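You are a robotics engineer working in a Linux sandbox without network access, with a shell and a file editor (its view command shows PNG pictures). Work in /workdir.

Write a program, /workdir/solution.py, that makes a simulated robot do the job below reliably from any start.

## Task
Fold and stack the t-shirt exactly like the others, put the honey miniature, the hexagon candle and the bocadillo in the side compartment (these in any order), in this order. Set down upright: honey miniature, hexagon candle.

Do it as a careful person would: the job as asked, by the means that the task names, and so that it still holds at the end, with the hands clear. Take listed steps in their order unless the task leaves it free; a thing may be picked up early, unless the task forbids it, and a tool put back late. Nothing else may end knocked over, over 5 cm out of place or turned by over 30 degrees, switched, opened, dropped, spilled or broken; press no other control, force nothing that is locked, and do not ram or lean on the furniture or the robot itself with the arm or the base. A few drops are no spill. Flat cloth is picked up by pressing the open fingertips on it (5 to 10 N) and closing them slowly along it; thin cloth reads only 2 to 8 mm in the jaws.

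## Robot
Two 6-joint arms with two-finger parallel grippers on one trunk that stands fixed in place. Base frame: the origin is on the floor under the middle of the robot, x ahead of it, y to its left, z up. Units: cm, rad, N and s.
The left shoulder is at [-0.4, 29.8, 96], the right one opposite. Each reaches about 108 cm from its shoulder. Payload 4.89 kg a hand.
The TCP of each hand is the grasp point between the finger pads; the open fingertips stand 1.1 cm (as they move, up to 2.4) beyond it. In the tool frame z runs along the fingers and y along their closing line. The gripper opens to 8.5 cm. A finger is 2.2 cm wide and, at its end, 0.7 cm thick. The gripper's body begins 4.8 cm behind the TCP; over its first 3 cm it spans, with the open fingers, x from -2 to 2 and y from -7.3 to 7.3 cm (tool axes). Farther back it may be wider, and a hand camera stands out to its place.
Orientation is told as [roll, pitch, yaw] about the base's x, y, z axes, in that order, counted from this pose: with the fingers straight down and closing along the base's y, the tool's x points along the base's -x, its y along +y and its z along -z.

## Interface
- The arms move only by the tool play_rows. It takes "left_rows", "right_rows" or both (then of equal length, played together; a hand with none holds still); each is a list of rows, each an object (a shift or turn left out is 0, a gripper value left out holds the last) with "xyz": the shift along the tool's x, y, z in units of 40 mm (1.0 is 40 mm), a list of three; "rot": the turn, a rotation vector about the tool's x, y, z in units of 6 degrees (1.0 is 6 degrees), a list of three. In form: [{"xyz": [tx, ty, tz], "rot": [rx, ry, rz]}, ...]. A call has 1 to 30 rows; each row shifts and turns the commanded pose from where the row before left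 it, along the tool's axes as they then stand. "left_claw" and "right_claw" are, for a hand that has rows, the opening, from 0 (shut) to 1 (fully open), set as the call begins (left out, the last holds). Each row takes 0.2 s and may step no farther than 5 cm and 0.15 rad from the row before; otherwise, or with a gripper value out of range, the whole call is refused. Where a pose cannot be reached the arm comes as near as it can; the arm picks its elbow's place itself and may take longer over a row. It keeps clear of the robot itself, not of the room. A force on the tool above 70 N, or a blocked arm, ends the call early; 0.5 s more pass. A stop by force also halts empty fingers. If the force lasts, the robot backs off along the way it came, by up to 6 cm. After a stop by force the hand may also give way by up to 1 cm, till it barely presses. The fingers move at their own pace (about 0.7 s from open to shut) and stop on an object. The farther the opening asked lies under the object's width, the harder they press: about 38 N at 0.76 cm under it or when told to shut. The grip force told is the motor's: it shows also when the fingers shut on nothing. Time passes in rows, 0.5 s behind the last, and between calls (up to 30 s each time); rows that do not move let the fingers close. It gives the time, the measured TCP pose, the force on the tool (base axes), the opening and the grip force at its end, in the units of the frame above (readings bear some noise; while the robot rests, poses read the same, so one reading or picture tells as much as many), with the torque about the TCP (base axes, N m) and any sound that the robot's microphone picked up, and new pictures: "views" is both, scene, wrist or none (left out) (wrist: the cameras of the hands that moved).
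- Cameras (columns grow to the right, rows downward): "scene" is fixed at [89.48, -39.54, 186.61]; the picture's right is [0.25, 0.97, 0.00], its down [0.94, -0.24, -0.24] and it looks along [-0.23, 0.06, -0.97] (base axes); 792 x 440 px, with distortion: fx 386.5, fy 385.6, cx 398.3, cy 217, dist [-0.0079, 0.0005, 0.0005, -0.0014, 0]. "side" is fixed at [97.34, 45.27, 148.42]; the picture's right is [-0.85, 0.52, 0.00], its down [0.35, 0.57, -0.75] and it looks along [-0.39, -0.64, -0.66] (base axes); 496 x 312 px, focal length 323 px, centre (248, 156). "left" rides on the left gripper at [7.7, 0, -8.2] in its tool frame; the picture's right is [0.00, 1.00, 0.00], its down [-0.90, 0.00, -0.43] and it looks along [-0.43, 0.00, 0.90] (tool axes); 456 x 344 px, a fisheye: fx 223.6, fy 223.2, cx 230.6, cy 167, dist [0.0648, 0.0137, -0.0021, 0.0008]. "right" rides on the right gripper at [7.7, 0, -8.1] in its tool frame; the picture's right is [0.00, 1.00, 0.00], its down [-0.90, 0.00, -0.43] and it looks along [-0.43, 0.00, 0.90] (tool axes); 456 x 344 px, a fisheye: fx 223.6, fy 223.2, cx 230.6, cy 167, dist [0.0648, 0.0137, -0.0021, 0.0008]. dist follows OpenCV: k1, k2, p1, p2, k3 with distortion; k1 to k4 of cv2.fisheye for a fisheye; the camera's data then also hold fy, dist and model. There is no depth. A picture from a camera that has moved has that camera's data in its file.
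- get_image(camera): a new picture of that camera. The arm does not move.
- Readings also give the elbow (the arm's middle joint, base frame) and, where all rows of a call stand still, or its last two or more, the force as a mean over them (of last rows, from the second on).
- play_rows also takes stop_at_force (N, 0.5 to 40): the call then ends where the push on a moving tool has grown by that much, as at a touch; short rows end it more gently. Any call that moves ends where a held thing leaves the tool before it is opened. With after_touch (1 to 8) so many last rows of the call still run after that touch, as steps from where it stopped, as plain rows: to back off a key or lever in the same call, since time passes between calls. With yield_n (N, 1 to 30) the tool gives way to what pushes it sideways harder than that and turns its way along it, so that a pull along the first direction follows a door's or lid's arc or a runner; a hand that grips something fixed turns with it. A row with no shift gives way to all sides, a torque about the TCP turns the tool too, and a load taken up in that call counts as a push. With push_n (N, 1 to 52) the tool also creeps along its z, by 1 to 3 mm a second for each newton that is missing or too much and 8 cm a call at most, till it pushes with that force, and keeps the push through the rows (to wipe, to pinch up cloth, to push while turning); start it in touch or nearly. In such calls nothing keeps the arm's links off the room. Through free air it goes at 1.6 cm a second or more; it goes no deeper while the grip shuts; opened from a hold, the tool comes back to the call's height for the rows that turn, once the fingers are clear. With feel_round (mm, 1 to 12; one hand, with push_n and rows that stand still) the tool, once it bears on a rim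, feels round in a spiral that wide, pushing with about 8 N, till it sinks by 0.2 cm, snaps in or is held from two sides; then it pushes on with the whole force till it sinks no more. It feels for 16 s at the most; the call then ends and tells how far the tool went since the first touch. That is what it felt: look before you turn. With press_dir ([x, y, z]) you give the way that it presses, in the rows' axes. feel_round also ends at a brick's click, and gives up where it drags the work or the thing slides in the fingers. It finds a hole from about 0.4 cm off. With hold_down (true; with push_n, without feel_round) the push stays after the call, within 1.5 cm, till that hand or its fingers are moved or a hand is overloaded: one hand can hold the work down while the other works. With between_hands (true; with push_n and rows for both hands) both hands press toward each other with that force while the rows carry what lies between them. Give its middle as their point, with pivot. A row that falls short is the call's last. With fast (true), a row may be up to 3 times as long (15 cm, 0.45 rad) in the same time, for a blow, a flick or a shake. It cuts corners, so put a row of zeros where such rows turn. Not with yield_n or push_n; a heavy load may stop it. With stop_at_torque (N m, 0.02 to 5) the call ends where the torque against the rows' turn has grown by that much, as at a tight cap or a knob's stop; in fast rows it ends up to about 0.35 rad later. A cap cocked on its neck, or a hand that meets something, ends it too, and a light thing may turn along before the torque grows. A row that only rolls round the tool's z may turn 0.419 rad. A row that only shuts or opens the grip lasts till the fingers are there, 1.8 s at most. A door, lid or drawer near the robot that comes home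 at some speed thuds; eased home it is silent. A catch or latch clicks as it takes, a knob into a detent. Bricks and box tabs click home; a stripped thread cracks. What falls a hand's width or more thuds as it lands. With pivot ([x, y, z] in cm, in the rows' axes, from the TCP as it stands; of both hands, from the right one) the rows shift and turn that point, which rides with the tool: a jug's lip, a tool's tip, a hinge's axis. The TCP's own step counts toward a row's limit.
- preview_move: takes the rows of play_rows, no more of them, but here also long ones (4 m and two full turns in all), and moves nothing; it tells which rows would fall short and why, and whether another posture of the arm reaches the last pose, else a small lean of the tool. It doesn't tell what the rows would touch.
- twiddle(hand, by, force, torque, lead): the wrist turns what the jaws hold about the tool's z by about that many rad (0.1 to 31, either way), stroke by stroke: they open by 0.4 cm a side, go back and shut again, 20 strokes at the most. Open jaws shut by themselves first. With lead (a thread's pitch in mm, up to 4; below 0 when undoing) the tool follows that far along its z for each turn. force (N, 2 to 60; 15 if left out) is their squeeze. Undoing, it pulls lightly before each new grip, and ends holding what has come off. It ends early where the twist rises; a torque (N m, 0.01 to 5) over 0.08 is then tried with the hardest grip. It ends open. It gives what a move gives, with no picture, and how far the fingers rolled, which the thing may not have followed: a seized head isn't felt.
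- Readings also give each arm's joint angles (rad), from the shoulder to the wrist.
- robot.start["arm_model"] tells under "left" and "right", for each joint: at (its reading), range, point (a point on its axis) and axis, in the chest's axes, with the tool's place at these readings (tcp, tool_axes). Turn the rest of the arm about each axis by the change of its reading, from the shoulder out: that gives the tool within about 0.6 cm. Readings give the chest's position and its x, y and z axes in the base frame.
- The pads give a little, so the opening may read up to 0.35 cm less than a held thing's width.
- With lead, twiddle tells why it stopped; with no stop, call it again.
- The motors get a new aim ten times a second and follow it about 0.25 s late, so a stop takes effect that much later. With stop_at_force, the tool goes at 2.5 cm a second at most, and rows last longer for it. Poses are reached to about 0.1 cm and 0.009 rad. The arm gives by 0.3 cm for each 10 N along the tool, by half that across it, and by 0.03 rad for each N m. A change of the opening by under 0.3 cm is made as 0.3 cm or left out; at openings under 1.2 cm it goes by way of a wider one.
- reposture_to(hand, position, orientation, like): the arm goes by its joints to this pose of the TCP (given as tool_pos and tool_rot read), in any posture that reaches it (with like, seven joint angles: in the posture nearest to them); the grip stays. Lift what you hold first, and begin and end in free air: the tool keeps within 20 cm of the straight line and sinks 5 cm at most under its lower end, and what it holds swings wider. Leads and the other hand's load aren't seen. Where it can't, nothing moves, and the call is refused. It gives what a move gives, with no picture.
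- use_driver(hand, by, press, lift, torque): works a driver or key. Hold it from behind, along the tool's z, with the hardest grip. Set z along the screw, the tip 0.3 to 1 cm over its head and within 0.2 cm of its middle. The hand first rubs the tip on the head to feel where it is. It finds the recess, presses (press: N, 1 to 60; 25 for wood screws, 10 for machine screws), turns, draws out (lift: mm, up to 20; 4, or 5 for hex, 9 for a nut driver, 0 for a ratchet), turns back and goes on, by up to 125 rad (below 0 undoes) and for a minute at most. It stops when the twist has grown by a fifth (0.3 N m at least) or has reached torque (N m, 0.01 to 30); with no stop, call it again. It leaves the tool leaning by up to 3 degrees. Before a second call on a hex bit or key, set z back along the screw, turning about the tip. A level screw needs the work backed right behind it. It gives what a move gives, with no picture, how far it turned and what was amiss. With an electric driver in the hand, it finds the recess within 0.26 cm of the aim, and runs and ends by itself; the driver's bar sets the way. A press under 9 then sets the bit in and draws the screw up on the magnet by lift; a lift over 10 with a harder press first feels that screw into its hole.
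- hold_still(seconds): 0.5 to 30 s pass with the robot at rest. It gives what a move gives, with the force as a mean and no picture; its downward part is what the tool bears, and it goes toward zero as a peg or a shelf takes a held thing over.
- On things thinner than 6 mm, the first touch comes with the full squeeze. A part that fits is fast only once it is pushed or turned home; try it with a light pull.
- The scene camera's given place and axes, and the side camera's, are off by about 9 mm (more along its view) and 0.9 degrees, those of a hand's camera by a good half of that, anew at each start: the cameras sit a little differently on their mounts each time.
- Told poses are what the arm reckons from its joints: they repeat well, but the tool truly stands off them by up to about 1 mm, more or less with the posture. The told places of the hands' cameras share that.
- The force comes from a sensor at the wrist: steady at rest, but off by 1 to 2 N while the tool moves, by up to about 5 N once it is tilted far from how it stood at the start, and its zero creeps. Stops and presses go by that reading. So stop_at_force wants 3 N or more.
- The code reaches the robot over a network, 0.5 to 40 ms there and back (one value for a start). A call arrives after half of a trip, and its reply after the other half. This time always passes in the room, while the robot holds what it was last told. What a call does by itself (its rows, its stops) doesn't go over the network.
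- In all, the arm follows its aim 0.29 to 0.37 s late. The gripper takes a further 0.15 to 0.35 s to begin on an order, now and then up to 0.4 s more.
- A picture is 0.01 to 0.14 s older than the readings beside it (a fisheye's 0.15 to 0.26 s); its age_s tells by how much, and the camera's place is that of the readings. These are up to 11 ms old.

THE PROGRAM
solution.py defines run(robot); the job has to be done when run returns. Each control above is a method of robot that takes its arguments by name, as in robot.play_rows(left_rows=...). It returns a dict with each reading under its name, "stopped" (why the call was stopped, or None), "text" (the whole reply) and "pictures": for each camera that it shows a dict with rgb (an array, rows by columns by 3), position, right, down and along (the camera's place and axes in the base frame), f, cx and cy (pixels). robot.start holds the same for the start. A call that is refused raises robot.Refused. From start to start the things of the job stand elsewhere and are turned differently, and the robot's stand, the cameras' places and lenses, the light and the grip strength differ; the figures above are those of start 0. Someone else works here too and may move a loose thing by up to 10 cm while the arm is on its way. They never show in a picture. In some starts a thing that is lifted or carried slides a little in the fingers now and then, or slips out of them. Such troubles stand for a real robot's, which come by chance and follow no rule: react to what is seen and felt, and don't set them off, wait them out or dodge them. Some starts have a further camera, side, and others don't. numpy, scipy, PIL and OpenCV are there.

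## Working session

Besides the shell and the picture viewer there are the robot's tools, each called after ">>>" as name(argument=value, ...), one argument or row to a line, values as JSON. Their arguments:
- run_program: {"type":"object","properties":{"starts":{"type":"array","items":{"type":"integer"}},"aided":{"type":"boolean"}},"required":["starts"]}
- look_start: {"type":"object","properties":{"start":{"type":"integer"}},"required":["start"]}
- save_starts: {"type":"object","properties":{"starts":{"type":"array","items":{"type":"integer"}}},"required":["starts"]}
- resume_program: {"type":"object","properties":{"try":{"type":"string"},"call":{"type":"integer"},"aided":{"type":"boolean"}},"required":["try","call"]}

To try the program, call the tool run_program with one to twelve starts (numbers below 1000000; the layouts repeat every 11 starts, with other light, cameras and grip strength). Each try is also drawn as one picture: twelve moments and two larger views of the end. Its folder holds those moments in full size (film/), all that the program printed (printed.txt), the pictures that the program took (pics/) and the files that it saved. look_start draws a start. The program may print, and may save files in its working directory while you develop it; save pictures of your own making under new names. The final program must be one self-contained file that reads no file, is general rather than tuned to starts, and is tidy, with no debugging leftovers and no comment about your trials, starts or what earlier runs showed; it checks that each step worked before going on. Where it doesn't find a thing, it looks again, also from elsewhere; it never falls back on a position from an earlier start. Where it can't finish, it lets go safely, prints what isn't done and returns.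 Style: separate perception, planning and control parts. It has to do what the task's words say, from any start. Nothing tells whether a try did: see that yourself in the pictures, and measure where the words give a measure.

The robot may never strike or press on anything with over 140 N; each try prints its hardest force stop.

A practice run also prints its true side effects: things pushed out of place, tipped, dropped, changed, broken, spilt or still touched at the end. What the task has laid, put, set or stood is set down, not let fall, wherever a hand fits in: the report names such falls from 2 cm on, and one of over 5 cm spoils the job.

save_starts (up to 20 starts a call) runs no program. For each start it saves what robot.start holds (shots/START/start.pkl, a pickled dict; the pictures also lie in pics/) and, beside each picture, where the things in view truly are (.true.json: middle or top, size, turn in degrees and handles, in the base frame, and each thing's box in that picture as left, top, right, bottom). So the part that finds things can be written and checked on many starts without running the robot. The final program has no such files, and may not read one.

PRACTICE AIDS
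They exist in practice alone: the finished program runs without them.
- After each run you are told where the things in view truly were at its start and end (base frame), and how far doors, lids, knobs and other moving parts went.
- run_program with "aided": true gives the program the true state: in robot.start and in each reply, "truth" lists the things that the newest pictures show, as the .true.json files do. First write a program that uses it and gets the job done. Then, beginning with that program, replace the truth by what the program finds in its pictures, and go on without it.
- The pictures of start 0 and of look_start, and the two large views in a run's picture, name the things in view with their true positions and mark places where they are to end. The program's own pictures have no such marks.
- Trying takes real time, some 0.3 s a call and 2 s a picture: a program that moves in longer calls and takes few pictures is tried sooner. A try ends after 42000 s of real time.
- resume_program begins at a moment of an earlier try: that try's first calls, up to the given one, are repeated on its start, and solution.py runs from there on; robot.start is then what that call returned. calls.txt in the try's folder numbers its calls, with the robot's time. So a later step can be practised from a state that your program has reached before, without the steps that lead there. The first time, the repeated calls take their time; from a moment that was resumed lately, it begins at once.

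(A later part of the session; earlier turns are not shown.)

View /workdir/v/a.png

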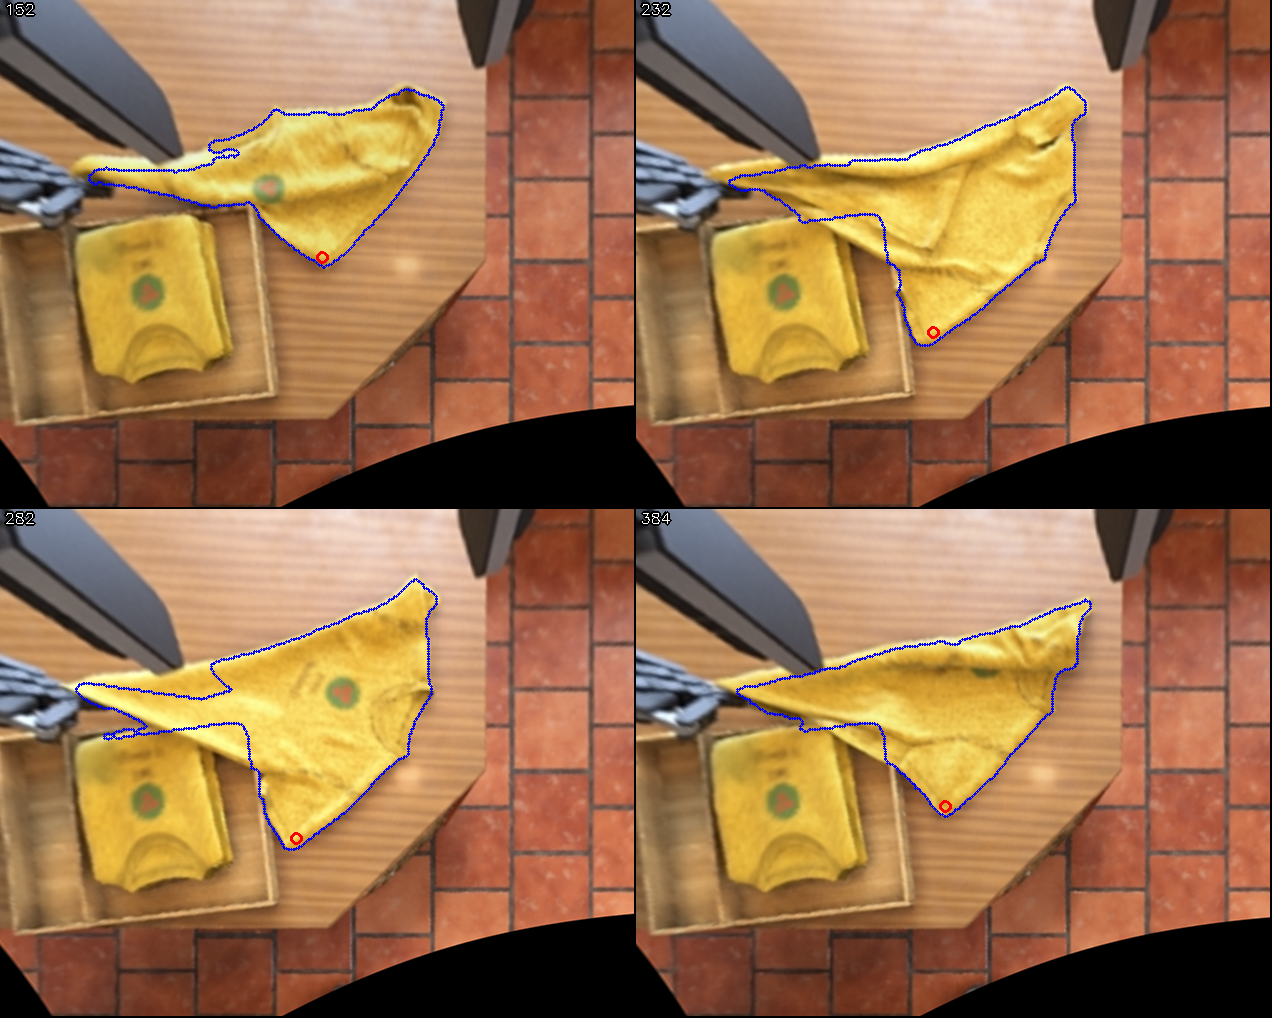

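```bash
cd /workdir; ls; ls dev dev/src; wc -l dev/src/*.py dev/main.py solution.py
```

```text
dev
pics
runs
shots
solution.py
start0
v
dev:
__pycache__
build.py
cal13.pkl
crop.py
ctl.py
data.py
dry.py
dryall.sh
e.py
e1.py
e2.py
e25.py
e25b.py
e25c.py
e25d.py
e26.py
e3.py
exp.py
exp10.py
exp11.py
exp12.py
exp5.py
exp8.py
exp9.py
fake.py
fallen.pkl
folds.py
fp14.pkl
geo.py
hang.py
hangs.pkl
hangs2.pkl
harness.py
heaps.pkl
kin.py
lay.py
layouts.pkl
main.py
mont.py
mot.py
moved.py
off.py
raw.py
rep.py
rs.py
sheet.py
site2.py
site3.py
site_.py
src
src_015
src_017
src_018
src_021
src_024
src_025
stub.py
sub.py
t1.py
t10.py
t11.py
t12.py
t13.py
t14.py
t15.py
t16.py
t17.py
t18.py
t19.py
t2.py
t20.py
t21.py
t22.py
t23.py
t24.py
t25.py
t26.py
t27.py
t28.py
t29.py
t3.py
t30.py
t31.py
t32.py
t33.py
t34.py
t35.py
t36.py
t37.py
t38.py
t39.py
t4.py
t40.py
t41.py
t42.py
t43.py
t44.py
t45.py
t46.py
t47.py
t48.py
t49.py
t5.py
t50.py
t51.py
t52.py
t53.py
t54.py
t55.py
t6.py
t60.py
t61.py
t62.py
t63.py
t64.py
t65.py
t66.py
t67.py
t68.py
t69.py
t7.py
t70.py
t71.py
t72.py
t73.py
t74.py
t75.py
t76.py
t77.py
t78.py
t79.py
t8.py
t80.py
t81.py
t9.py
trk.py
tweak.py
variant.txt
world13.pkl
world17.pkl

dev/src:
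10_head.py
20_geometry.py
30_camera.py
40_layout.py
50_shirt_eyes.py
55_gift_eyes.py
60_planning.py
70_control.py
80_scene.py
85_shirt.py
90_gifts.py
    90 dev/src/10_head.py
   120 dev/src/20_geometry.py
   103 dev/src/30_camera.py
   149 dev/src/40_layout.py
    99 dev/src/50_shirt_eyes.py
    70 dev/src/55_gift_eyes.py
   322 dev/src/60_planning.py
   148 dev/src/70_control.py
   182 dev/src/80_scene.py
   311 dev/src/85_shirt.py
   176 dev/src/90_gifts.py
  1770 dev/main.py
  1748 solution.py
  5288 total
```

```bash
cd /workdir/dev; cat dry.py; cat dryall.sh; cat tweak.py; cat harness.py; cat stub.py
```

```text
"""kinematic dry run of main.py with stubbed perception"""
import sys, os, pickle, numpy as np, importlib, harness, fake, tweak
from data import S13
W=pickle.load(open('world13.pkl','rb')); os.makedirs('/tmp/dry',exist_ok=True); os.chdir('/tmp/dry')
import main as M
for s in [int(a) for a in sys.argv[2:]] or S13[:11]:
    importlib.reload(M); mode=sys.argv[1]; w=W[s]; T=M.Frame(*w['pile']); r=fake.Fake(s%11); open('log.txt','w').close(); G=[g for g in w['gifts']]
    from data import load, truth
    t=truth(load('013',s,'heap.*'),'yellow t-shirt'); k=np.array(t['own_corners']); old=r.play_rows; st={'n':0,'gifts':[M.Spot(1,G[0]),M.Spot(1,G[1]),M.Spot(-1,G[2])],'face':mode=='down'}
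    def play(**kw):
        out=old(**kw)
        for h in M.HANDS:
            c=kw.get(h+'_claw')
            if c==0: r.st[h+'_width']=.5
            if c is not None: r.st[h+'_grip_force']=20
        return r.reply()
    r.play_rows=play; r.get_image=lambda camera: dict(pictures=r.start['pictures'])
    M.spot_pile=lambda c:T.origin; M.calibrate=lambda p,n,s:(np.zeros(6),n); M.fit_pile=lambda c,l:(T,.3); M.fit_hamper=lambda c,g,*a:(g[0],.08); M.find_table=lambda c,i:w['table']
    M.spot_gifts=lambda *a:list(st['gifts']); M.spot_loose_cloth=lambda *a:np.array(t['centre'][:2]); M.cloth_footprint=lambda *a:M.Footprint(np.array(t['centre'][:2]),k[2:,:2])
    M.sleeve_grip=lambda f:M.Grip(k[3,:2],-M.heading(M.azimuth(f.middle-k[2,:2])-.4),True)
    def hc(c,top):
        st['h']=st.get('h',0)+1; L=(38 if mode=='short' and st['h']<3 else 49 if st['h']==1 else 45); return top[:3]+np.array([(2,0,-L),(2,1,1-L),(2,5,2.-L)])
    M.hanging_cloth=hc; M.top_heading=lambda c,g,z:g.angle
    def collar(c,site,pile):
        st['n']+=1; return site,(.6 if mode in('bad','flip') and st['n']<3 else .2),not((st['face'] or mode=='flip') and st['n']<3)
    M.fit_collar=collar; M.logo_point=lambda c,n,z:np.r_[n,z]; M.judge_fold=lambda *a:(3. if mode=='untidy' and st['n']<2 else 1.,1.); fallen=[1,1,1]*(mode=="fallen"); M.fit_gift=lambda c,sg,n,g:M.Gift(M.FALLEN if sg>0 and fallen and fallen.pop() else M.GIFT_KINDS[0 if sg>0 else 2],n,s*1.3,.8)
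    p=harness.Proxy(r,M); p.save=False; harness.instrument(M,p); M.run(p); print('layout',s%11,'clock',round(r.st['clock']),'calls',p.calls); os.system(f'cp log.txt log{s%11}.txt')
for m in ${@:-up down bad flip short untidy}; do ( python dry.py $m > /tmp/dry_$m.txt 2>&1 ) & done; wait
for m in ${@:-up down bad flip short untidy}; do echo == $m; grep -v "^Done\|Setback with the shirt: it does not lie face up\|fold is not neat\|cannot be pinched" /tmp/dry_$m.txt | sed 's/layout //; s/ clock /:/; s/ calls.*//' | tr '\n' ';' | cut -c1-1200; echo; done
import inspect, numpy as np
SNAPS = ('stretch',)
def limit(M, p, latest):
    f = M.ShirtFolder.take_up
    def take_up(self):
        if p.last['clock'] > latest: raise M.Setback('dev limit')
        return f(self)
    M.ShirtFolder.take_up = take_up
def after_stretch(M, caller, action):
    st = M.Arms.stretch
    def stretch(self, *a):
        st(self, *a)
        if any(f.function == caller for f in inspect.stack()[:4]): action(self)
    M.Arms.stretch = stretch
def once(f):
    done = []
    def g(*a):
        if not done: done.append(1); f(*a)
    return g
def gift_only(M, p, hover=True):
    def fold(self):
        if hover:
            hand, q = M.loose_pinch(M.sleeve_grip(self.scene.find_shirt()), self.scene.hamper)
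            self.arms.go({hand: q + M.UP * 14}, {hand: q + M.UP * 9}, pace=M.BRISK, jaws=4); p.get_image(hand, 'hover')
        self.mover.bring(M.working_place(self.scene.hamper, self.scene.table, self.scene.gift_places, self.sites), 2.5)
        self.on_pile = True; return True
    M.ShirtFolder.fold = fold
def topple(M, packer, hand, gift, slot, neighbours, share, turn):
    """take a gift and let it go at a slant somewhere on its way"""
    arms, scene, width = packer.arms, packer.scene, gift.kind.width
    over_foot = max(0.4, gift.kind.height - 3.4) - M.finger_retreat(width)
    yaw = M.gift_yaw(hand, gift, neighbours, M.radial(hand, gift.place))
    grip = M.pose(gift.place, M.BOARD_Z + over_foot + 1, yaw)
    arms.move(hand, grip + M.UP * 11, grip + M.UP * 6, pace=M.BRISK, jaws=width + 2.5)
    arms.move(hand, grip); arms.grasp(hand, width)
    via, _ = M.low_route(gift.place, slot, neighbours, scene.pile)
    at = gift.place + (via - gift.place) * 2 * share if share < .5 else via + (slot - via) * (2 * share - 1)
    y2 = M.natural_yaw(hand, at, scene.hamper.angle, np.pi) if share > .9 else M.radial(hand, at) + turn
    z = M.RIM_Z + 2.5 + over_foot
    arms.move(hand, M.pose(gift.place, z, yaw), M.pose(at, z, y2), M.pose(at, z, y2, -0.95), M.pose(at, z - 2.2, y2, -0.95), pace=M.CARRYING)
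    arms.set_jaws([hand], 8.5); arms.move(hand, arms.aim[hand] + M.UP * 12)
    return at, y2
def fallen_data(M, start, p):
    rng = np.random.default_rng(start)
    def fold(self): self.on_pile = True; return True
    M.ShirtFolder.fold = fold
    def pack(self):
        scene = self.scene; hand = scene.nearest_hand(scene.gift_places + list(self.slots())); scene.park(M.OTHER[hand])
        spots = [s for s in scene.gifts if s.sign > 0]; rng.shuffle(spots); others = scene.gift_places
        for k, spot in enumerate(spots):
            gift = self._inspect(hand, 1, spot.place); others = [o for o in others if o is not spot.place]
            share = (rng.choice([1.0, rng.uniform(.35, .55)]), rng.uniform(0.05, 0.3))[k]
            at, y2 = topple(M, self, hand, gift, self.slots()[1], others, share, rng.uniform(-1.5, 1.5))
            scene.look(hand, at, 106, 0, 11, 0); p.get_image(hand, 'tmp')
            t = [t for t in p.r.get_image(camera=hand)['truth'] if t['name'] == gift.kind.name]
            p.say('TOPPLED', gift.kind.name, share, at, y2, t)
            if t: at = np.array(t[0]['centre'][:2])
            others.append(at); tag = gift.kind.name[:3]
            for z, back, side in ((106, 11, 0), (106, 3, -8), (106, 3, 8), (93, 3, 0), (93, 0, 4), (93, 1, -4), (88, 2, 0)):
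                self.arms.travel({hand: M.camera_pose(hand, at, z, 0, back, side)}, rest=3); p.get_image(hand, tag + str(z))
    M.GiftPacker.pack = pack
def forced_falls(M, start, p):
    rng = np.random.default_rng(start); gift_only(M, p, False); carry = M.GiftPacker._carry; left = [1, 1]
    def _carry(self, hand, gift, slot, neighbours):
        if gift.kind.sign < 0 or not left or M.distance(gift.place, self.scene.board[np.argmin([M.distance(b, gift.place) for b in self.scene.board])]) > 2: return carry(self, hand, gift, slot, neighbours)
        left.pop(); arms, scene, width = self.arms, self.scene, gift.kind.width
        over_foot = max(0.4, gift.kind.height - 3.4) - M.finger_retreat(width)
        yaw = M.gift_yaw(hand, gift, neighbours, M.radial(hand, gift.place))
        grip = M.pose(gift.place, M.BOARD_Z + over_foot + 1, yaw)
        arms.move(hand, grip + M.UP * 11, grip + M.UP * 6, pace=M.BRISK, jaws=width + 2.5)
        arms.move(hand, grip); arms.grasp(hand, width)
        via, _ = M.low_route(gift.place, slot, neighbours, scene.pile)
        for _ in range(300):
            share = rng.uniform(0.1, 0.8); at = gift.place + (via - gift.place) * 2 * share if share < .5 else via + (slot - via) * (2 * share - 1)
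            at = at + rng.uniform(-3, 3, 2); y2 = M.radial(hand, at) + rng.uniform(-2.8, 2.8); sw = at + np.outer((-3, 0, 5, 10), M.heading(y2))
            if M.outside(scene.hamper(M.HAMPER_BOX), sw).min() > 4.5 and M.outside(scene.table, sw[:2]).max() < -5 and all(np.linalg.norm(sw - n, axis=1).min() > 7.5 for n in neighbours) and M.arm_state(hand, M.pose(at, 78, y2, -1.1))[0] > 2: break
        else: at, y2 = slot, M.natural_yaw(hand, slot, scene.hamper.angle, np.pi)
        z = M.RIM_Z + 2.5 + over_foot
        arms.move(hand, M.pose(gift.place, z, yaw), M.pose(at, z, y2), M.pose(at, z, y2, -1.05), pace=M.CARRYING)
        arms.touch_down(hand, 6); arms.let_go([hand], width + 1.5, 5, 10)
        p.say('TOPPLED', gift.kind.name, at, np.degrees(y2)); raise M.Setback('forced')
    M.GiftPacker._carry = _carry
def apply(M, start, p):
    if 2100 <= start < 2300: forced_falls(M, start, p); return
    if 2000 <= start < 2100: fallen_data(M, start, p); return
    if start >= 1000 and start < 2000: gift_only(M, p); return
"""dev only: runs main.run with logging and picture capture"""
import sys, time, pickle, inspect, traceback, numpy as np, importlib, os
np.set_printoptions(precision=2, suppress=True, linewidth=220)
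def short(v):
    if type(v).__name__ == 'Frame': return f'F({v.origin[0]:.1f},{v.origin[1]:.1f},{np.degrees(v.angle)%360:.1f})'
    if type(v).__name__ == 'GiftKind': return v.name[:5]
    if isinstance(v, np.ndarray): return str(v) if v.size < 13 else f'arr{v.shape}'
    if isinstance(v, (float, np.floating)): return f'{v:.3g}'
    if isinstance(v, dict): return '{' + ' '.join(f'{k[0]}:{short(x)}' for k, x in v.items()) + '}'
    if isinstance(v, (list, tuple)): return '(' + ' '.join(short(x) for x in v[:8]) + ')'
    return str(v) if v is None or isinstance(v, (int, str, bool, np.bool_)) else type(v).__name__
class Proxy:
    def __init__(s, robot, M):
        s.r = robot; s.M = M; s.Refused = robot.Refused; s.start = {k: v for k, v in robot.start.items() if k != 'truth'}; s.last = robot.start
        s.f = open('log.txt', 'a'); s.t0 = time.time(); s.calls = 0; s.n = 0; s.scene = None; s.save = True
    def say(s, *a): print(f"#{s.calls} [{s.last['clock']:.0f}s r{time.time()-s.t0:.0f}]", *a, file=s.f, flush=True)
    def state(s): return ' '.join(f"{h[0].upper()}{np.array(s.last[h+'_tool_pos'])} F{np.round(s.last[h+'_force'],1)} w{s.last[h+'_width']}" for h in ('left', 'right'))
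    def where(s):
        names = [f.f_code.co_name for f, _ in traceback.walk_stack(None) if f.f_code.co_filename.endswith('main.py')]
        return next((n for n in names if n not in ('camera', 'look', '<listcomp>', '_play', 'attempt', 'go', 'move', 'carry', 'set_jaws', 'travel')), '').strip('_')
    def play_rows(s, **k):
        try: s.last = r = s.r.play_rows(**k); s.calls += 1
        except s.Refused as e: s.say('  !! REFUSED', s.where(), str(e)[:150]); raise
        bad = [l for l in r['text'].split('\n') if 'out of reach' in l or 'short' in l or 'would meet' in l]
        if bad: s.say('  !!', s.where(), bad[0][:220])
        if r['stopped']: s.say('  !!' if 'stop_at_force' not in k else '  touch', s.where(), r['stopped'][:110], s.state())
        w = s.where()
        if w in ('press', 'stretch', 'grasp') or any(k.get(h+'_claw') == 0 for h in ('left', 'right')): s.say('    ', w, s.state(), *([f"g{r['left_grip_force']}/{r['right_grip_force']}"] if w == 'grasp' else []))
        return {k: v for k, v in r.items() if k != 'truth'}
    def hold_still(s, **k):
        s.last = r = s.r.hold_still(**k); s.calls += 1; s.say('   hold', s.state()); return {k: v for k, v in r.items() if k != 'truth'}
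    def get_image(s, camera, tag=None):
        r = s.r.get_image(camera=camera); s.calls += 1; sc = s.scene
        if s.save:
            d = {'pic': r['pictures'][camera], 'truth': r.get('truth'), 'error': sc and sc.errors.get(camera), 'state': {k: v for k, v in s.last.items() if k not in ('pictures', 'text', 'truth')}}
            if sc and sc.pile_in_hamper: d['pile'] = (sc.pile.origin, sc.pile.angle); d['pile_z'] = sc.pile_z; d['table'] = sc.table
            pickle.dump(d, open(f'{s.n:03d}{tag or s.where()}_{camera}.pkl', 'wb')); s.n += 1
        return {k: v for k, v in r.items() if k != 'truth'}
    def extra(s, tag):
        for c in ('scene', 'side'):
            if c in s.start['pictures']: s.get_image(c, tag)
def instrument(M, p, snaps=()):
    def wrap_fn(owner, name, show_args=False):
        f = getattr(owner, name)
        def g(*a, **k):
            if owner is not M: p.say('>', name)
            if name == 'survey': p.scene = a[0]
            t = time.process_time()
            try: r = f(*a, **k)
            except M.Setback as e: p.say('< SETBACK', name, e, p.state()); raise
            if owner is M: p.say('  ', name, short(r), f'cpu{time.process_time()-t:.1f}')
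            else: p.say('<', name, short(r), p.state())
            if name in snaps: p.extra('after_' + name.strip('_'))
            return r
        setattr(owner, name, g)
    for n in 'spot_pile calibrate fit_pile fit_hamper spot_gifts spot_loose_cloth sleeve_grip protruding_grip loose_pinch lowest_point catch_pose fit_collar shoulder_pinches judge_fold fit_gift working_place standing_pose'.split(): wrap_fn(M, n)
    for c, names in ((M.Scene, 'survey find_shirt'), (M.HamperMover, '_slide'), (M.ShirtFolder, 'take_up _catch_lowest _change_hands lay_out check_lay take_shoulders lay_double fold_sides _pat check_fold put_down'), (M.GiftPacker, '_carry _stand_up')):
        for n in names.split(): wrap_fn(c, n)
    st = M.Arms.stretch
    def stretch(self, *a):
        st(self, *a); p.say('   span', round(self.span(), 1))
        if 'stretch' in snaps: p.extra('stretch_' + inspect.stack()[1].function)
    M.Arms.stretch = stretch
def run(robot, start):
    import main as M, tweak
    p = Proxy(robot, M); tweak.apply(M, start, p); instrument(M, p, tweak.SNAPS)
    try: M.run(p)
    except Exception: p.say(traceback.format_exc()); print('CRASH')
    p.extra('end'); p.say('end')
import sys, os, re
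sys.path.insert(0, '/workdir/dev')
def run(robot):
    import harness
    m = re.search(r'start(\d+)', os.getcwd())
    harness.run(robot, int(m.group(1)) if m else 0)
```

```bash
cd /workdir/dev/src; cat 10_head.py 20_geometry.py 30_camera.py 40_layout.py
```

```text
"""Fold a t-shirt onto its pile in a gift hamper, then put three gifts into the hamper's side compartment.

The shirt is hung from a sleeve, stretched along its diagonal and dragged out flat, which lays the
shoulders bare. Held by the shoulders it is laid double on the pile, then lifted along one side line
and laid down again so that both sides fold under. The gifts follow one by one.

Parts: geometry, perception, planning, control, and the job itself. Units: cm, rad, N.
A pose is [x, y, z, yaw, lean_x, lean_y] of the shut fingertips; the lean is the way they point.
"""
from collections import namedtuple
from itertools import product

import cv2
import numpy as np
from scipy import ndimage
from scipy.optimize import least_squares
from scipy.spatial.transform import Rotation

HANDS = ("left", "right")
OTHER = {"left": "right", "right": "left"}
SIDE = {"left": 1, "right": -1}
ARM_BASE = {"left": np.array([6.0, 42.0, 96.0]), "right": np.array([6.0, -42.0, 96.0])}
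FINGERS_DOWN = np.diag([-1.0, 1.0, -1.0])
TIP = 2.45                                  # shut fingertips beyond the TCP
OPEN = 8.5
CAMERA_MOUNT = np.array([7.7, 0.0, -8.15])  # in the tool frame
UP = np.array([0.0, 0.0, 1.0, 0.0, 0.0, 0.0])

TABLE_Z = 74.5
RIM_Z = TABLE_Z + 3.6
HAMPER_FLOOR_Z = TABLE_Z + 0.6
BOARD_Z = TABLE_Z + 0.8
HAMPER_SIZE = (36.0, 28.0)
DIVIDER_X = 7.9                             # from the hamper's middle toward the side compartment
COMPARTMENT_X = 12.7
PILE_HALF = (9.45, 11.3)
LOGO_DEPTH = 0.5                            # a folded shirt's top sags this far below its edges
LOGO_AT = np.array([-0.2, -0.85])           # the chest print, from the middle of a folded shirt
NECK_Y = 44.0                               # shirt frame: the hem lies at y = 0
CHEST_Y = 32.0
CLEAR_RIM = 0.04                            # contrast of a hamper's rim that is really there
GOOD_COLLAR = 0.45                          # mean misfit of a shoulder line that lies flat
NEAT = 2.4                                  # how far a folded shirt may differ from those on the pile
SHOULDER_X = 14.5
SHOULDER_JAWS = 3.4
SHOULDER_BITE = 2.2                         # how far in from the shoulder line the inner finger comes down
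DIAGONAL = {"right": np.array([-22.6, 34.1]), "left": np.array([15.4, 3.1])}    # a sleeve's tip and the far hem corner
HANG_SKEW = 0.588                           # how far askew the shirt hangs from its diagonal
CATCH_Z = 105.5                             # where the hanging shirt's lowest point is seen and caught best
LAY_RUN = 29.0                              # how far the hands travel as they lay it out
LAY_DRIFT = (0.5, -3.2, 0.0)                # the shift and turn by which they drag it along
FIRM_CLOTH = 0.13                           # jaw openings: a firm pinch of cloth, and more than cloth can be
THICKEST_CLOTH = 1.6


def regular_polygon(radius, corners):
    angles = np.arange(corners) * 2 * np.pi / corners
    return radius * np.c_[np.cos(angles), np.sin(angles)]


# A gift's outline is that of its top; the jaws close along its y, where it is `width` wide.
# Its sign tells yellow (+1) from red (-1); its favour makes up for edges that show poorly in a picture.
GiftKind = namedtuple("GiftKind", "name sign outline symmetry width height favour")
GIFT_KINDS = (
    GiftKind("honey miniature", 1, regular_polygon(1.95, 36), 0.0, 4.2, 5.7, 0.0),
    GiftKind("hexagon candle", 1, regular_polygon(2.08, 6), np.pi / 3, 3.6, 5.0, 0.08),
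    GiftKind("bocadillo", -1, np.array([(-2.5, -1.7), (2.5, -1.7), (2.5, 1.7), (-2.5, 1.7)]), np.pi, 3.4, 2.6, 0.12),
)
FALLEN = GiftKind("fallen gift", 1, np.array([(-2.6, -2.1), (2.6, -2.1), (2.6, 2.1), (-2.6, 2.1)]), np.pi, 3.6, 2.5, 0.17)
Gift = namedtuple("Gift", "kind place angle score")
Spot = namedtuple("Spot", "sign place")
Footprint = namedtuple("Footprint", "middle outline")
Grip = namedtuple("Grip", "place inward on_sleeve hand", defaults=(False, "right"))     # how to take up the loose shirt

# Longest shift and turn in a row, and over how many rows corners are rounded off.
Pace = namedtuple("Pace", "step turn smooth")
BRISK = Pace(11, 0.35, 2)
PLAIN = Pace(4.8, 0.14, 1)
SWAYLESS = Pace(7, 0.25, 5.5)
LOWERING = Pace(3.3, 0.14, 1.7)
LAYING = Pace(2.6, 0.2, 1.5)
CARRYING = Pace(4, 0.3, 2)
SLIDING = Pace(1.6, 0.04, 4)
FEELING = Pace(0.3, 0.14, 1)


class Setback(Exception):
    """A step did not work out; the job may take another run at it."""


# ======================================================================================
# Geometry
# ======================================================================================

def unit(v):
    v = np.asarray(v, float)
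    return v / max(np.linalg.norm(v), 1e-9)


def heading(angle):
    return np.array([np.cos(angle), np.sin(angle)])


def azimuth(v):
    return float(np.arctan2(v[1], v[0]))


def wrap(angle, period=2 * np.pi):
    return (angle + period / 2) % period - period / 2


def distance(a, b):
    """Distance in plan."""
    return float(np.hypot(a[0] - b[0], a[1] - b[1]))


def shift(xy, z=0.0):
    """A pure shift, to be added to a pose."""
    return np.array([xy[0], xy[1], z, 0.0, 0.0, 0.0])


def rectangle(half_x, half_y):
    return np.array([(-half_x, -half_y), (half_x, -half_y), (half_x, half_y), (-half_x, half_y)])


def along_outline(polygon, spacing):
    """Points along a closed polygon, and the outward normal at each (for a counter-clockwise one)."""
    points, normals = [], []
    for a, b in zip(polygon, np.roll(polygon, -1, 0)):
        count = max(1, int(round(np.linalg.norm(b - a) / spacing)))
        points += [a + (b - a) * (i + 0.5) / count for i in range(count)]
        normals += [unit([b[1] - a[1], a[0] - b[0]])] * count
    return np.array(points), np.array(normals)


def outside(polygon, points):
    """Signed distance of points from a convex polygon, positive outside."""
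    points = np.asarray(points, float)
    edges = np.roll(polygon, -1, 0) - polygon
    lengths = np.linalg.norm(edges, axis=1)
    tangents = edges / lengths[:, None]
    normals = np.c_[tangents[:, 1], -tangents[:, 0]]
    normals *= np.sign(((polygon - polygon.mean(0)) * normals).sum(1))[:, None]
    across = points @ normals.T - (polygon * normals).sum(1)
    along = points @ tangents.T - (polygon * tangents).sum(1)
    gap = np.hypot(across, along - np.clip(along, 0, lengths)).min(-1)
    return np.where(across.max(-1) > 0, gap, -gap)


def convex_hull(points, tolerance=0.0):
    hull = cv2.convexHull(np.asarray(points, np.float32))
    return cv2.approxPolyDP(hull, max(tolerance, 1e-3), True)[:, 0].astype(float)


class Frame:
    """A place and heading in plan. For a shirt lying face up, y runs from hem to collar."""

    def __init__(self, origin, angle):
        self.origin = np.array(origin[:2], float)
        self.angle = float(angle)
        self.x, self.y = heading(angle - np.pi / 2), heading(angle)

    def __call__(self, points):
        return self.origin + np.asarray(points, float) @ np.array([self.x, self.y])

    def local(self, points):
        return (np.asarray(points, float)[..., :2] - self.origin) @ np.array([self.x, self.y]).T

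    def moved(self, x=0.0, y=0.0, turn=0.0):
        return Frame(self((x, y)), self.angle + turn)


BASE_FRAME = Frame((0, 0), np.pi / 2)
HAMPER_BOX = rectangle(*np.array(HAMPER_SIZE) / 2)
PILE_BOX = rectangle(*PILE_HALF)


def pose(xy, z, yaw, lean=0.0, toward=None):
    return np.r_[xy[0], xy[1], z, yaw, lean * heading(yaw if toward is None else toward)]


def tool_axes(p):
    lean, yaw = (cv2.Rodrigues(np.array(v, float))[0] for v in ([p[5], -p[4], 0], [0, 0, p[3]]))
    return lean @ yaw @ FINGERS_DOWN


def tcp_of(p):
    axes = tool_axes(p)
    return p[:3] - axes[:, 2] * TIP, axes


def pose_of(position, roll_pitch_yaw, near_yaw):
    axes = Rotation.from_euler("xyz", roll_pitch_yaw).as_matrix() @ FINGERS_DOWN
    z = axes[:, 2]
    lean = unit(z[:2]) * np.arccos(np.clip(-z[2], -1, 1))
    upright = Rotation.from_rotvec([-lean[1], lean[0], 0]).as_matrix() @ axes @ FINGERS_DOWN
    return np.r_[position + z * TIP, near_yaw + wrap(azimuth(upright[:, 0]) - near_yaw), lean]


def finger_retreat(width):
    """How far the fingertips draw back as they open to this width."""
    return 1.35 * (width / OPEN) ** 2.4


def top_edge(x):
    """Height of a flat shirt's upper outline (collar, shoulder, sleeve) over its hem."""
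    return np.interp(np.abs(x), [0, 2.5, 5.1, 7, 10, 15, 20, 24.5],
                     [43.2, 43.25, NECK_Y, 42.6, 41.3, 39.1, 35.4, 31.5])


# ======================================================================================
# Perception
# ======================================================================================

class Camera:
    """One picture with its camera model. `error` is the mount's turn and shift in the camera's own axes."""

    def __init__(self, picture, error=None):
        self.picture = picture
        self.rgb = picture["rgb"]
        self.axes = np.array([picture["right"], picture["down"], picture["along"]], float)
        self.position = np.array(picture["position"], float)
        if error is not None:
            self.position = self.position + error[3:] @ self.axes
            self.axes = Rotation.from_rotvec(error[:3]).as_matrix() @ self.axes
        self.focal = np.array([picture["f"], picture.get("fy", picture["f"])], float)
        self.centre = np.array([picture["cx"], picture["cy"]], float)
        self.fisheye = picture.get("model") == "fisheye"
        self.dist = np.array(picture.get("dist", [0] * 5), float)

    def _bend(self, angle):
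        return angle * np.polyval(np.r_[self.dist[3::-1], 1], angle * angle)

    def project(self, points):
        q = (np.asarray(points, float) - self.position) @ self.axes.T
        if self.fisheye:
            radius = np.hypot(q[..., 0], q[..., 1]) + 1e-9
            flat = q[..., :2] * (self._bend(np.minimum(np.arctan2(radius, q[..., 2]), 1.6)) / radius)[..., None]
        else:
            x, y = np.moveaxis(q[..., :2] / np.maximum(q[..., 2:], 1e-3), -1, 0)
            k1, k2, p1, p2, k3 = self.dist
            r2 = np.minimum(x * x + y * y, 4)
            gain = 1 + r2 * (k1 + r2 * (k2 + r2 * k3))
            flat = np.stack([x * gain + 2 * p1 * x * y + p2 * (r2 + 2 * x * x),
                             y * gain + p1 * (r2 + 2 * y * y) + 2 * p2 * x * y], -1)
        return flat * self.focal + self.centre

    def rays(self, pixels):
        """Unit view directions through pixels of a hand's (fisheye) camera."""
        flat = (np.asarray(pixels, float) - self.centre) / self.focal
        radius = np.linalg.norm(flat, axis=-1, keepdims=True) + 1e-9
        angles = np.linspace(0, 1.6, 400)
        angle = np.interp(radius, self._bend(angles), angles)
        return np.concatenate([flat / radius * np.sin(angle), np.cos(angle)], -1) @ self.axes

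    def behind_fingers(self, points):
        """Which points the open gripper hides from the camera that rides on it."""
        right, down, along = np.moveaxis((points - self.position) @ self.axes.T, -1, 0)
        to_fingers = (CAMERA_MOUNT[0] - 1.1) / np.maximum(0.9 * down + 0.43 * along, 1e-6)
        y, z = np.abs(right * to_fingers), CAMERA_MOUNT[2] + (0.9 * along - 0.43 * down) * to_fingers
        return self.fisheye & ((z < 1.4) & (y > np.clip(3.8 + 0.3 * z, 2.7, 4)) & (y < 6.3 - z) | (z < -6))

    def colours(self):
        """Log colour: differences between its channels hardly change with light and shade."""
        return np.log(cv2.GaussianBlur(self.rgb.astype(np.float32), (0, 0), 0.7) + 12)


class PlanView:
    """A picture redrawn as a map of the level plane at height z, over a box in a frame."""

    def __init__(self, camera, frame, box, z, cell):
        self.frame, self.cell, self.corner = frame, cell, np.array([box[0], box[2]], float)
        self.grid = np.stack(np.meshgrid(np.arange(box[0], box[1], cell), np.arange(box[2], box[3], cell),
                                         indexing="ij"), -1)
        points = np.dstack([frame(self.grid), np.full(self.grid.shape[:2], z)])
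        pixels = camera.project(points).astype(np.float32)
        rows, columns = camera.rgb.shape[:2]
        self.seen = ((pixels >= 1) & (pixels <= (columns - 2, rows - 2))).all(-1) & ~camera.behind_fingers(points)
        colours = cv2.remap(camera.colours(), pixels[..., 0], pixels[..., 1], cv2.INTER_LINEAR,
                            borderMode=cv2.BORDER_REPLICATE)
        red, green, blue = np.moveaxis(colours, -1, 0)
        self.yellowness = np.where(self.seen, 2 * green - red - blue, 0)
        self.warmth = np.where(self.seen, red - blue, 0)
        self.greenness = np.where(self.seen, green - red, -0.3)
        self.brightness = (red + green) / 2

    def sample(self, field, points):
        index = np.moveaxis((np.asarray(points) - self.corner) / self.cell, -1, 0)
        return ndimage.map_coordinates(field, index, order=1, mode="nearest")

    def blur(self, field, sigma):
        return cv2.GaussianBlur(field.astype(np.float32), (0, 0), sigma / self.cell)

    def disc(self, radius):
        size = 2 * int(round(radius / self.cell)) + 1
        return cv2.getStructuringElement(cv2.MORPH_ELLIPSE, (size, size))

    def opened(self, mask, radius):
        return cv2.morphologyEx(mask.astype(np.uint8), cv2.MORPH_OPEN, self.disc(radius)) > 0

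    def closed(self, mask, radius):
        return cv2.morphologyEx(mask.astype(np.uint8), cv2.MORPH_CLOSE, self.disc(radius)) > 0

    def blobs(self, mask, least_area):
        """Connected parts of a mask, the largest first."""
        labels, count = ndimage.label(mask)
        areas = np.bincount(labels.ravel(), minlength=count + 1)[1:] * self.cell ** 2
        return [labels == i + 1 for i in np.argsort(-areas) if areas[i] >= least_area]

    def signed_distance(self, mask):
        return (ndimage.distance_transform_edt(~mask) - ndimage.distance_transform_edt(mask)) * self.cell


ROOM_BOX = (15, 155, -125, 115)
CLOTH_YELLOW = 0.4                          # yellowness: cloth about 0.7, wood 0.1, floor tiles -0.3
GLARE = np.log(235 + 12)                    # a brightness at which colours wash out


def best_placement(cost, start, spans, steps, rounds=3):
    """Grid search of cost(rows of [x, y, turn]) round a start, finer with each round."""
    best, spans, steps = np.array(start, float), np.array(spans, float), np.array(steps, float)
    for _ in range(rounds):
        ranges = [np.arange(-round(span / step), round(span / step) + 1) * step for span, step in zip(spans, steps)]
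        trials = best + np.stack(np.meshgrid(*ranges), -1).reshape(-1, 3)
        costs = cost(trials)
        best = trials[costs.argmin()]
        spans, steps = steps * (spans > 0), steps / 3
    return best, float(costs.min())


def placed(points, placements):
    """Template points under each of the placements [x, y, turn]."""
    cos, sin = np.cos(placements[:, 2:]), np.sin(placements[:, 2:])
    return np.stack([placements[:, :1] + cos * points[:, 0] - sin * points[:, 1],
                     placements[:, 1:2] + sin * points[:, 0] + cos * points[:, 1]], -1)


def cloth_mask(view):
    """Where the view shows shirt cloth; the threshold settles midway between cloth and surroundings."""
    values, level = view.yellowness[view.seen], CLOTH_YELLOW
    for _ in range(4):
        if min((values > level).sum(), (values <= level).sum()) < 20:
            break
        level = np.clip((np.median(values[values > level]) + np.percentile(values[values <= level], 70)) / 2, 0.3, 0.5)
    return ndimage.binary_fill_holes(view.yellowness > level)


def find_logo(view, cloth):
    """Middle of the round green print on the chest (in the view's frame), or None."""
    inner = ndimage.distance_transform_edt(cloth) * view.cell > 2.0
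    if not inner.any():
        return None

    def drop(field):
        return view.blur(field * cloth, 3) / np.maximum(view.blur(cloth, 3), 1e-3) - field

    darker, less_red, less_green = drop(view.brightness), drop(view.warmth), drop(view.warmth + view.greenness)
    printed = np.clip(np.minimum(darker, np.maximum(less_red, less_green)), 0, 0.25) * cloth     # a crease is darker, but not duller
    response = np.where(inner, view.blur(printed, 1.6), 0)
    if response.max() < 0.048:
        return None
    disc = np.clip(np.minimum(darker, less_green) - 0.03, 0, 0.1)
    centre = view.grid.reshape(-1, 2)[response.argmax()]
    for _ in range(4):
        weight = disc * (np.linalg.norm(view.grid - centre, axis=-1) < 3.1)
        if weight.any():
            centre = np.average(view.grid.reshape(-1, 2), 0, weight.ravel())
    return centre


def spot_pile(cameras):
    """Rough place of the pile: the most rectangular patch of cloth that has a logo in its middle."""
    found = []
    for camera in cameras:
        view = PlanView(camera, BASE_FRAME, ROOM_BOX, TABLE_Z + 4, 0.4)
        for blob in view.blobs(view.opened(ndimage.binary_fill_holes(view.yellowness > CLOTH_YELLOW), 1), 280):
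            centre, sides, _ = cv2.minAreaRect(view.grid[blob].astype(np.float32))
            misfit = np.abs(np.sort(sides) - 2 * np.array(PILE_HALF)).sum()
            gaps = 1 - blob.sum() * view.cell ** 2 / np.prod(sides)
            logo = find_logo(view, blob) if misfit < 9 and gaps < 0.25 else None
            if logo is not None and distance(logo, centre) < 4.5:
                found.append((misfit + 30 * gaps, tuple(logo)))
    return np.array(min(found)[1]) if found else None


def logo_point(camera, near, z):
    """Where a picture shows the logo of the cloth near a place, taken to lie at height z; or None."""
    view = PlanView(camera, Frame(near, np.pi / 2), (-12, 12, -12, 12), z, 0.15)
    centre = find_logo(view, ndimage.binary_fill_holes(view.yellowness > CLOTH_YELLOW))
    return None if centre is None else np.r_[view.frame(centre), z]


def calibrate(pictures, near, spread):
    """Mount error of a hand's camera, and the place of the pile's logo (known within `spread`), from pictures of it."""
    sightings = []
    for picture in pictures:
        camera = Camera(picture)
        point = logo_point(camera, near, near[2])
        if point is not None:
            sightings.append((picture, camera.project(point)))
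    if len(sightings) < 4:
        return None

    def residuals(x):
        misses = [(Camera(picture, x[:6]).project(x[6:]) - pixel) / 0.4 for picture, pixel in sightings]
        return np.concatenate(misses + [x[:3] / 0.007, x[3:6] / 0.4, (x[6:] - near) / spread])

    fit = least_squares(residuals, np.r_[np.zeros(6), near], loss="soft_l1", f_scale=2, x_scale=[0.01] * 3 + [1] * 6)
    return fit.x[:6], fit.x[6:]


def folded_outline():
    right = [(7.6, -10.7), (8.5, -9.6), (9.25, 8.6), (5.1, 11.0), (2.5, 10.2)]
    return np.array(right + [(-x, y) for x, y in right[::-1]])


def fit_pile(camera, logo):
    """Frame of the pile's top shirt, whose logo is known in space; and the misfit of its outline."""
    view = PlanView(camera, Frame(logo, np.pi / 2), (-20, 20, -20, 20), logo[2] - 0.4, 0.2)
    gap = view.signed_distance(view.opened(cloth_mask(view), 0.6))
    outline = along_outline(folded_outline(), 0.8)[0] - LOGO_AT

    def cost(placements):
        return np.minimum(np.abs(view.sample(gap, placed(outline, placements))), 1.5).mean(1)

    turn = best_placement(cost, (0, 0, 0), (0, 0, np.pi), (1, 1, 0.03), 1)[0]
    best, misfit = best_placement(cost, turn, (0.4, 0.4, 0.06), (0.2, 0.2, 0.02))
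    return Frame(logo, np.pi / 2 + best[2]).moved(*-LOGO_AT), misfit


def fit_hamper(camera, guesses, reach=3.0, turn=0.12):
    """Frame of the hamper (x toward the side compartment) by its light rim and divider; and their contrast."""
    half_x, half_y = np.array(HAMPER_SIZE) / 2 - 0.4
    across = np.arange(-half_y + 1, half_y, 0.7)
    rim = np.vstack([along_outline(rectangle(half_x, half_y), 0.7)[0], np.c_[np.full_like(across, DIVIDER_X), across]])
    fits = []
    for guess in guesses:
        extent = 24 + reach
        view = PlanView(camera, guess, (-extent, extent, -extent, extent), RIM_Z, 0.15)
        ridge = np.clip(view.blur(view.brightness, 0.25) - view.blur(view.brightness, 0.8), -0.08, 0.08) * view.seen
        best, cost = best_placement(lambda p: -view.sample(ridge, placed(rim, p)).mean(1),
                                    (0, 0, 0), (reach, reach, turn), (0.45, 0.45, 0.03))
        fits.append((guess.moved(*best), -cost))
    return max(fits, key=lambda fit: fit[1])


def find_table(cameras, inside):
    """Outline of the table top: wood in some picture, and in none a gap through which the floor shows."""
    wood = floor = False
    for camera in cameras:
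        view = PlanView(camera, BASE_FRAME, ROOM_BOX, TABLE_Z, 0.7)
        steep = np.linalg.norm(view.grid - camera.position[:2], axis=-1) < 1.7 * (camera.position[2] - TABLE_Z)
        telling = steep & (view.warmth > 0.4)
        wood = wood | telling & (view.yellowness > -0.04)
        floor = floor | view.opened(telling & (view.yellowness < -0.15), 0.7)
    top = ndimage.binary_fill_holes(wood & ~view.closed(floor, 2))
    for blob in view.blobs(view.opened(top, 5), 1500):
        if view.sample(blob.astype(float), np.array([inside[:2]]))[0] > 0.5:
            return convex_hull(view.grid[blob], 1.0)
    return None
```

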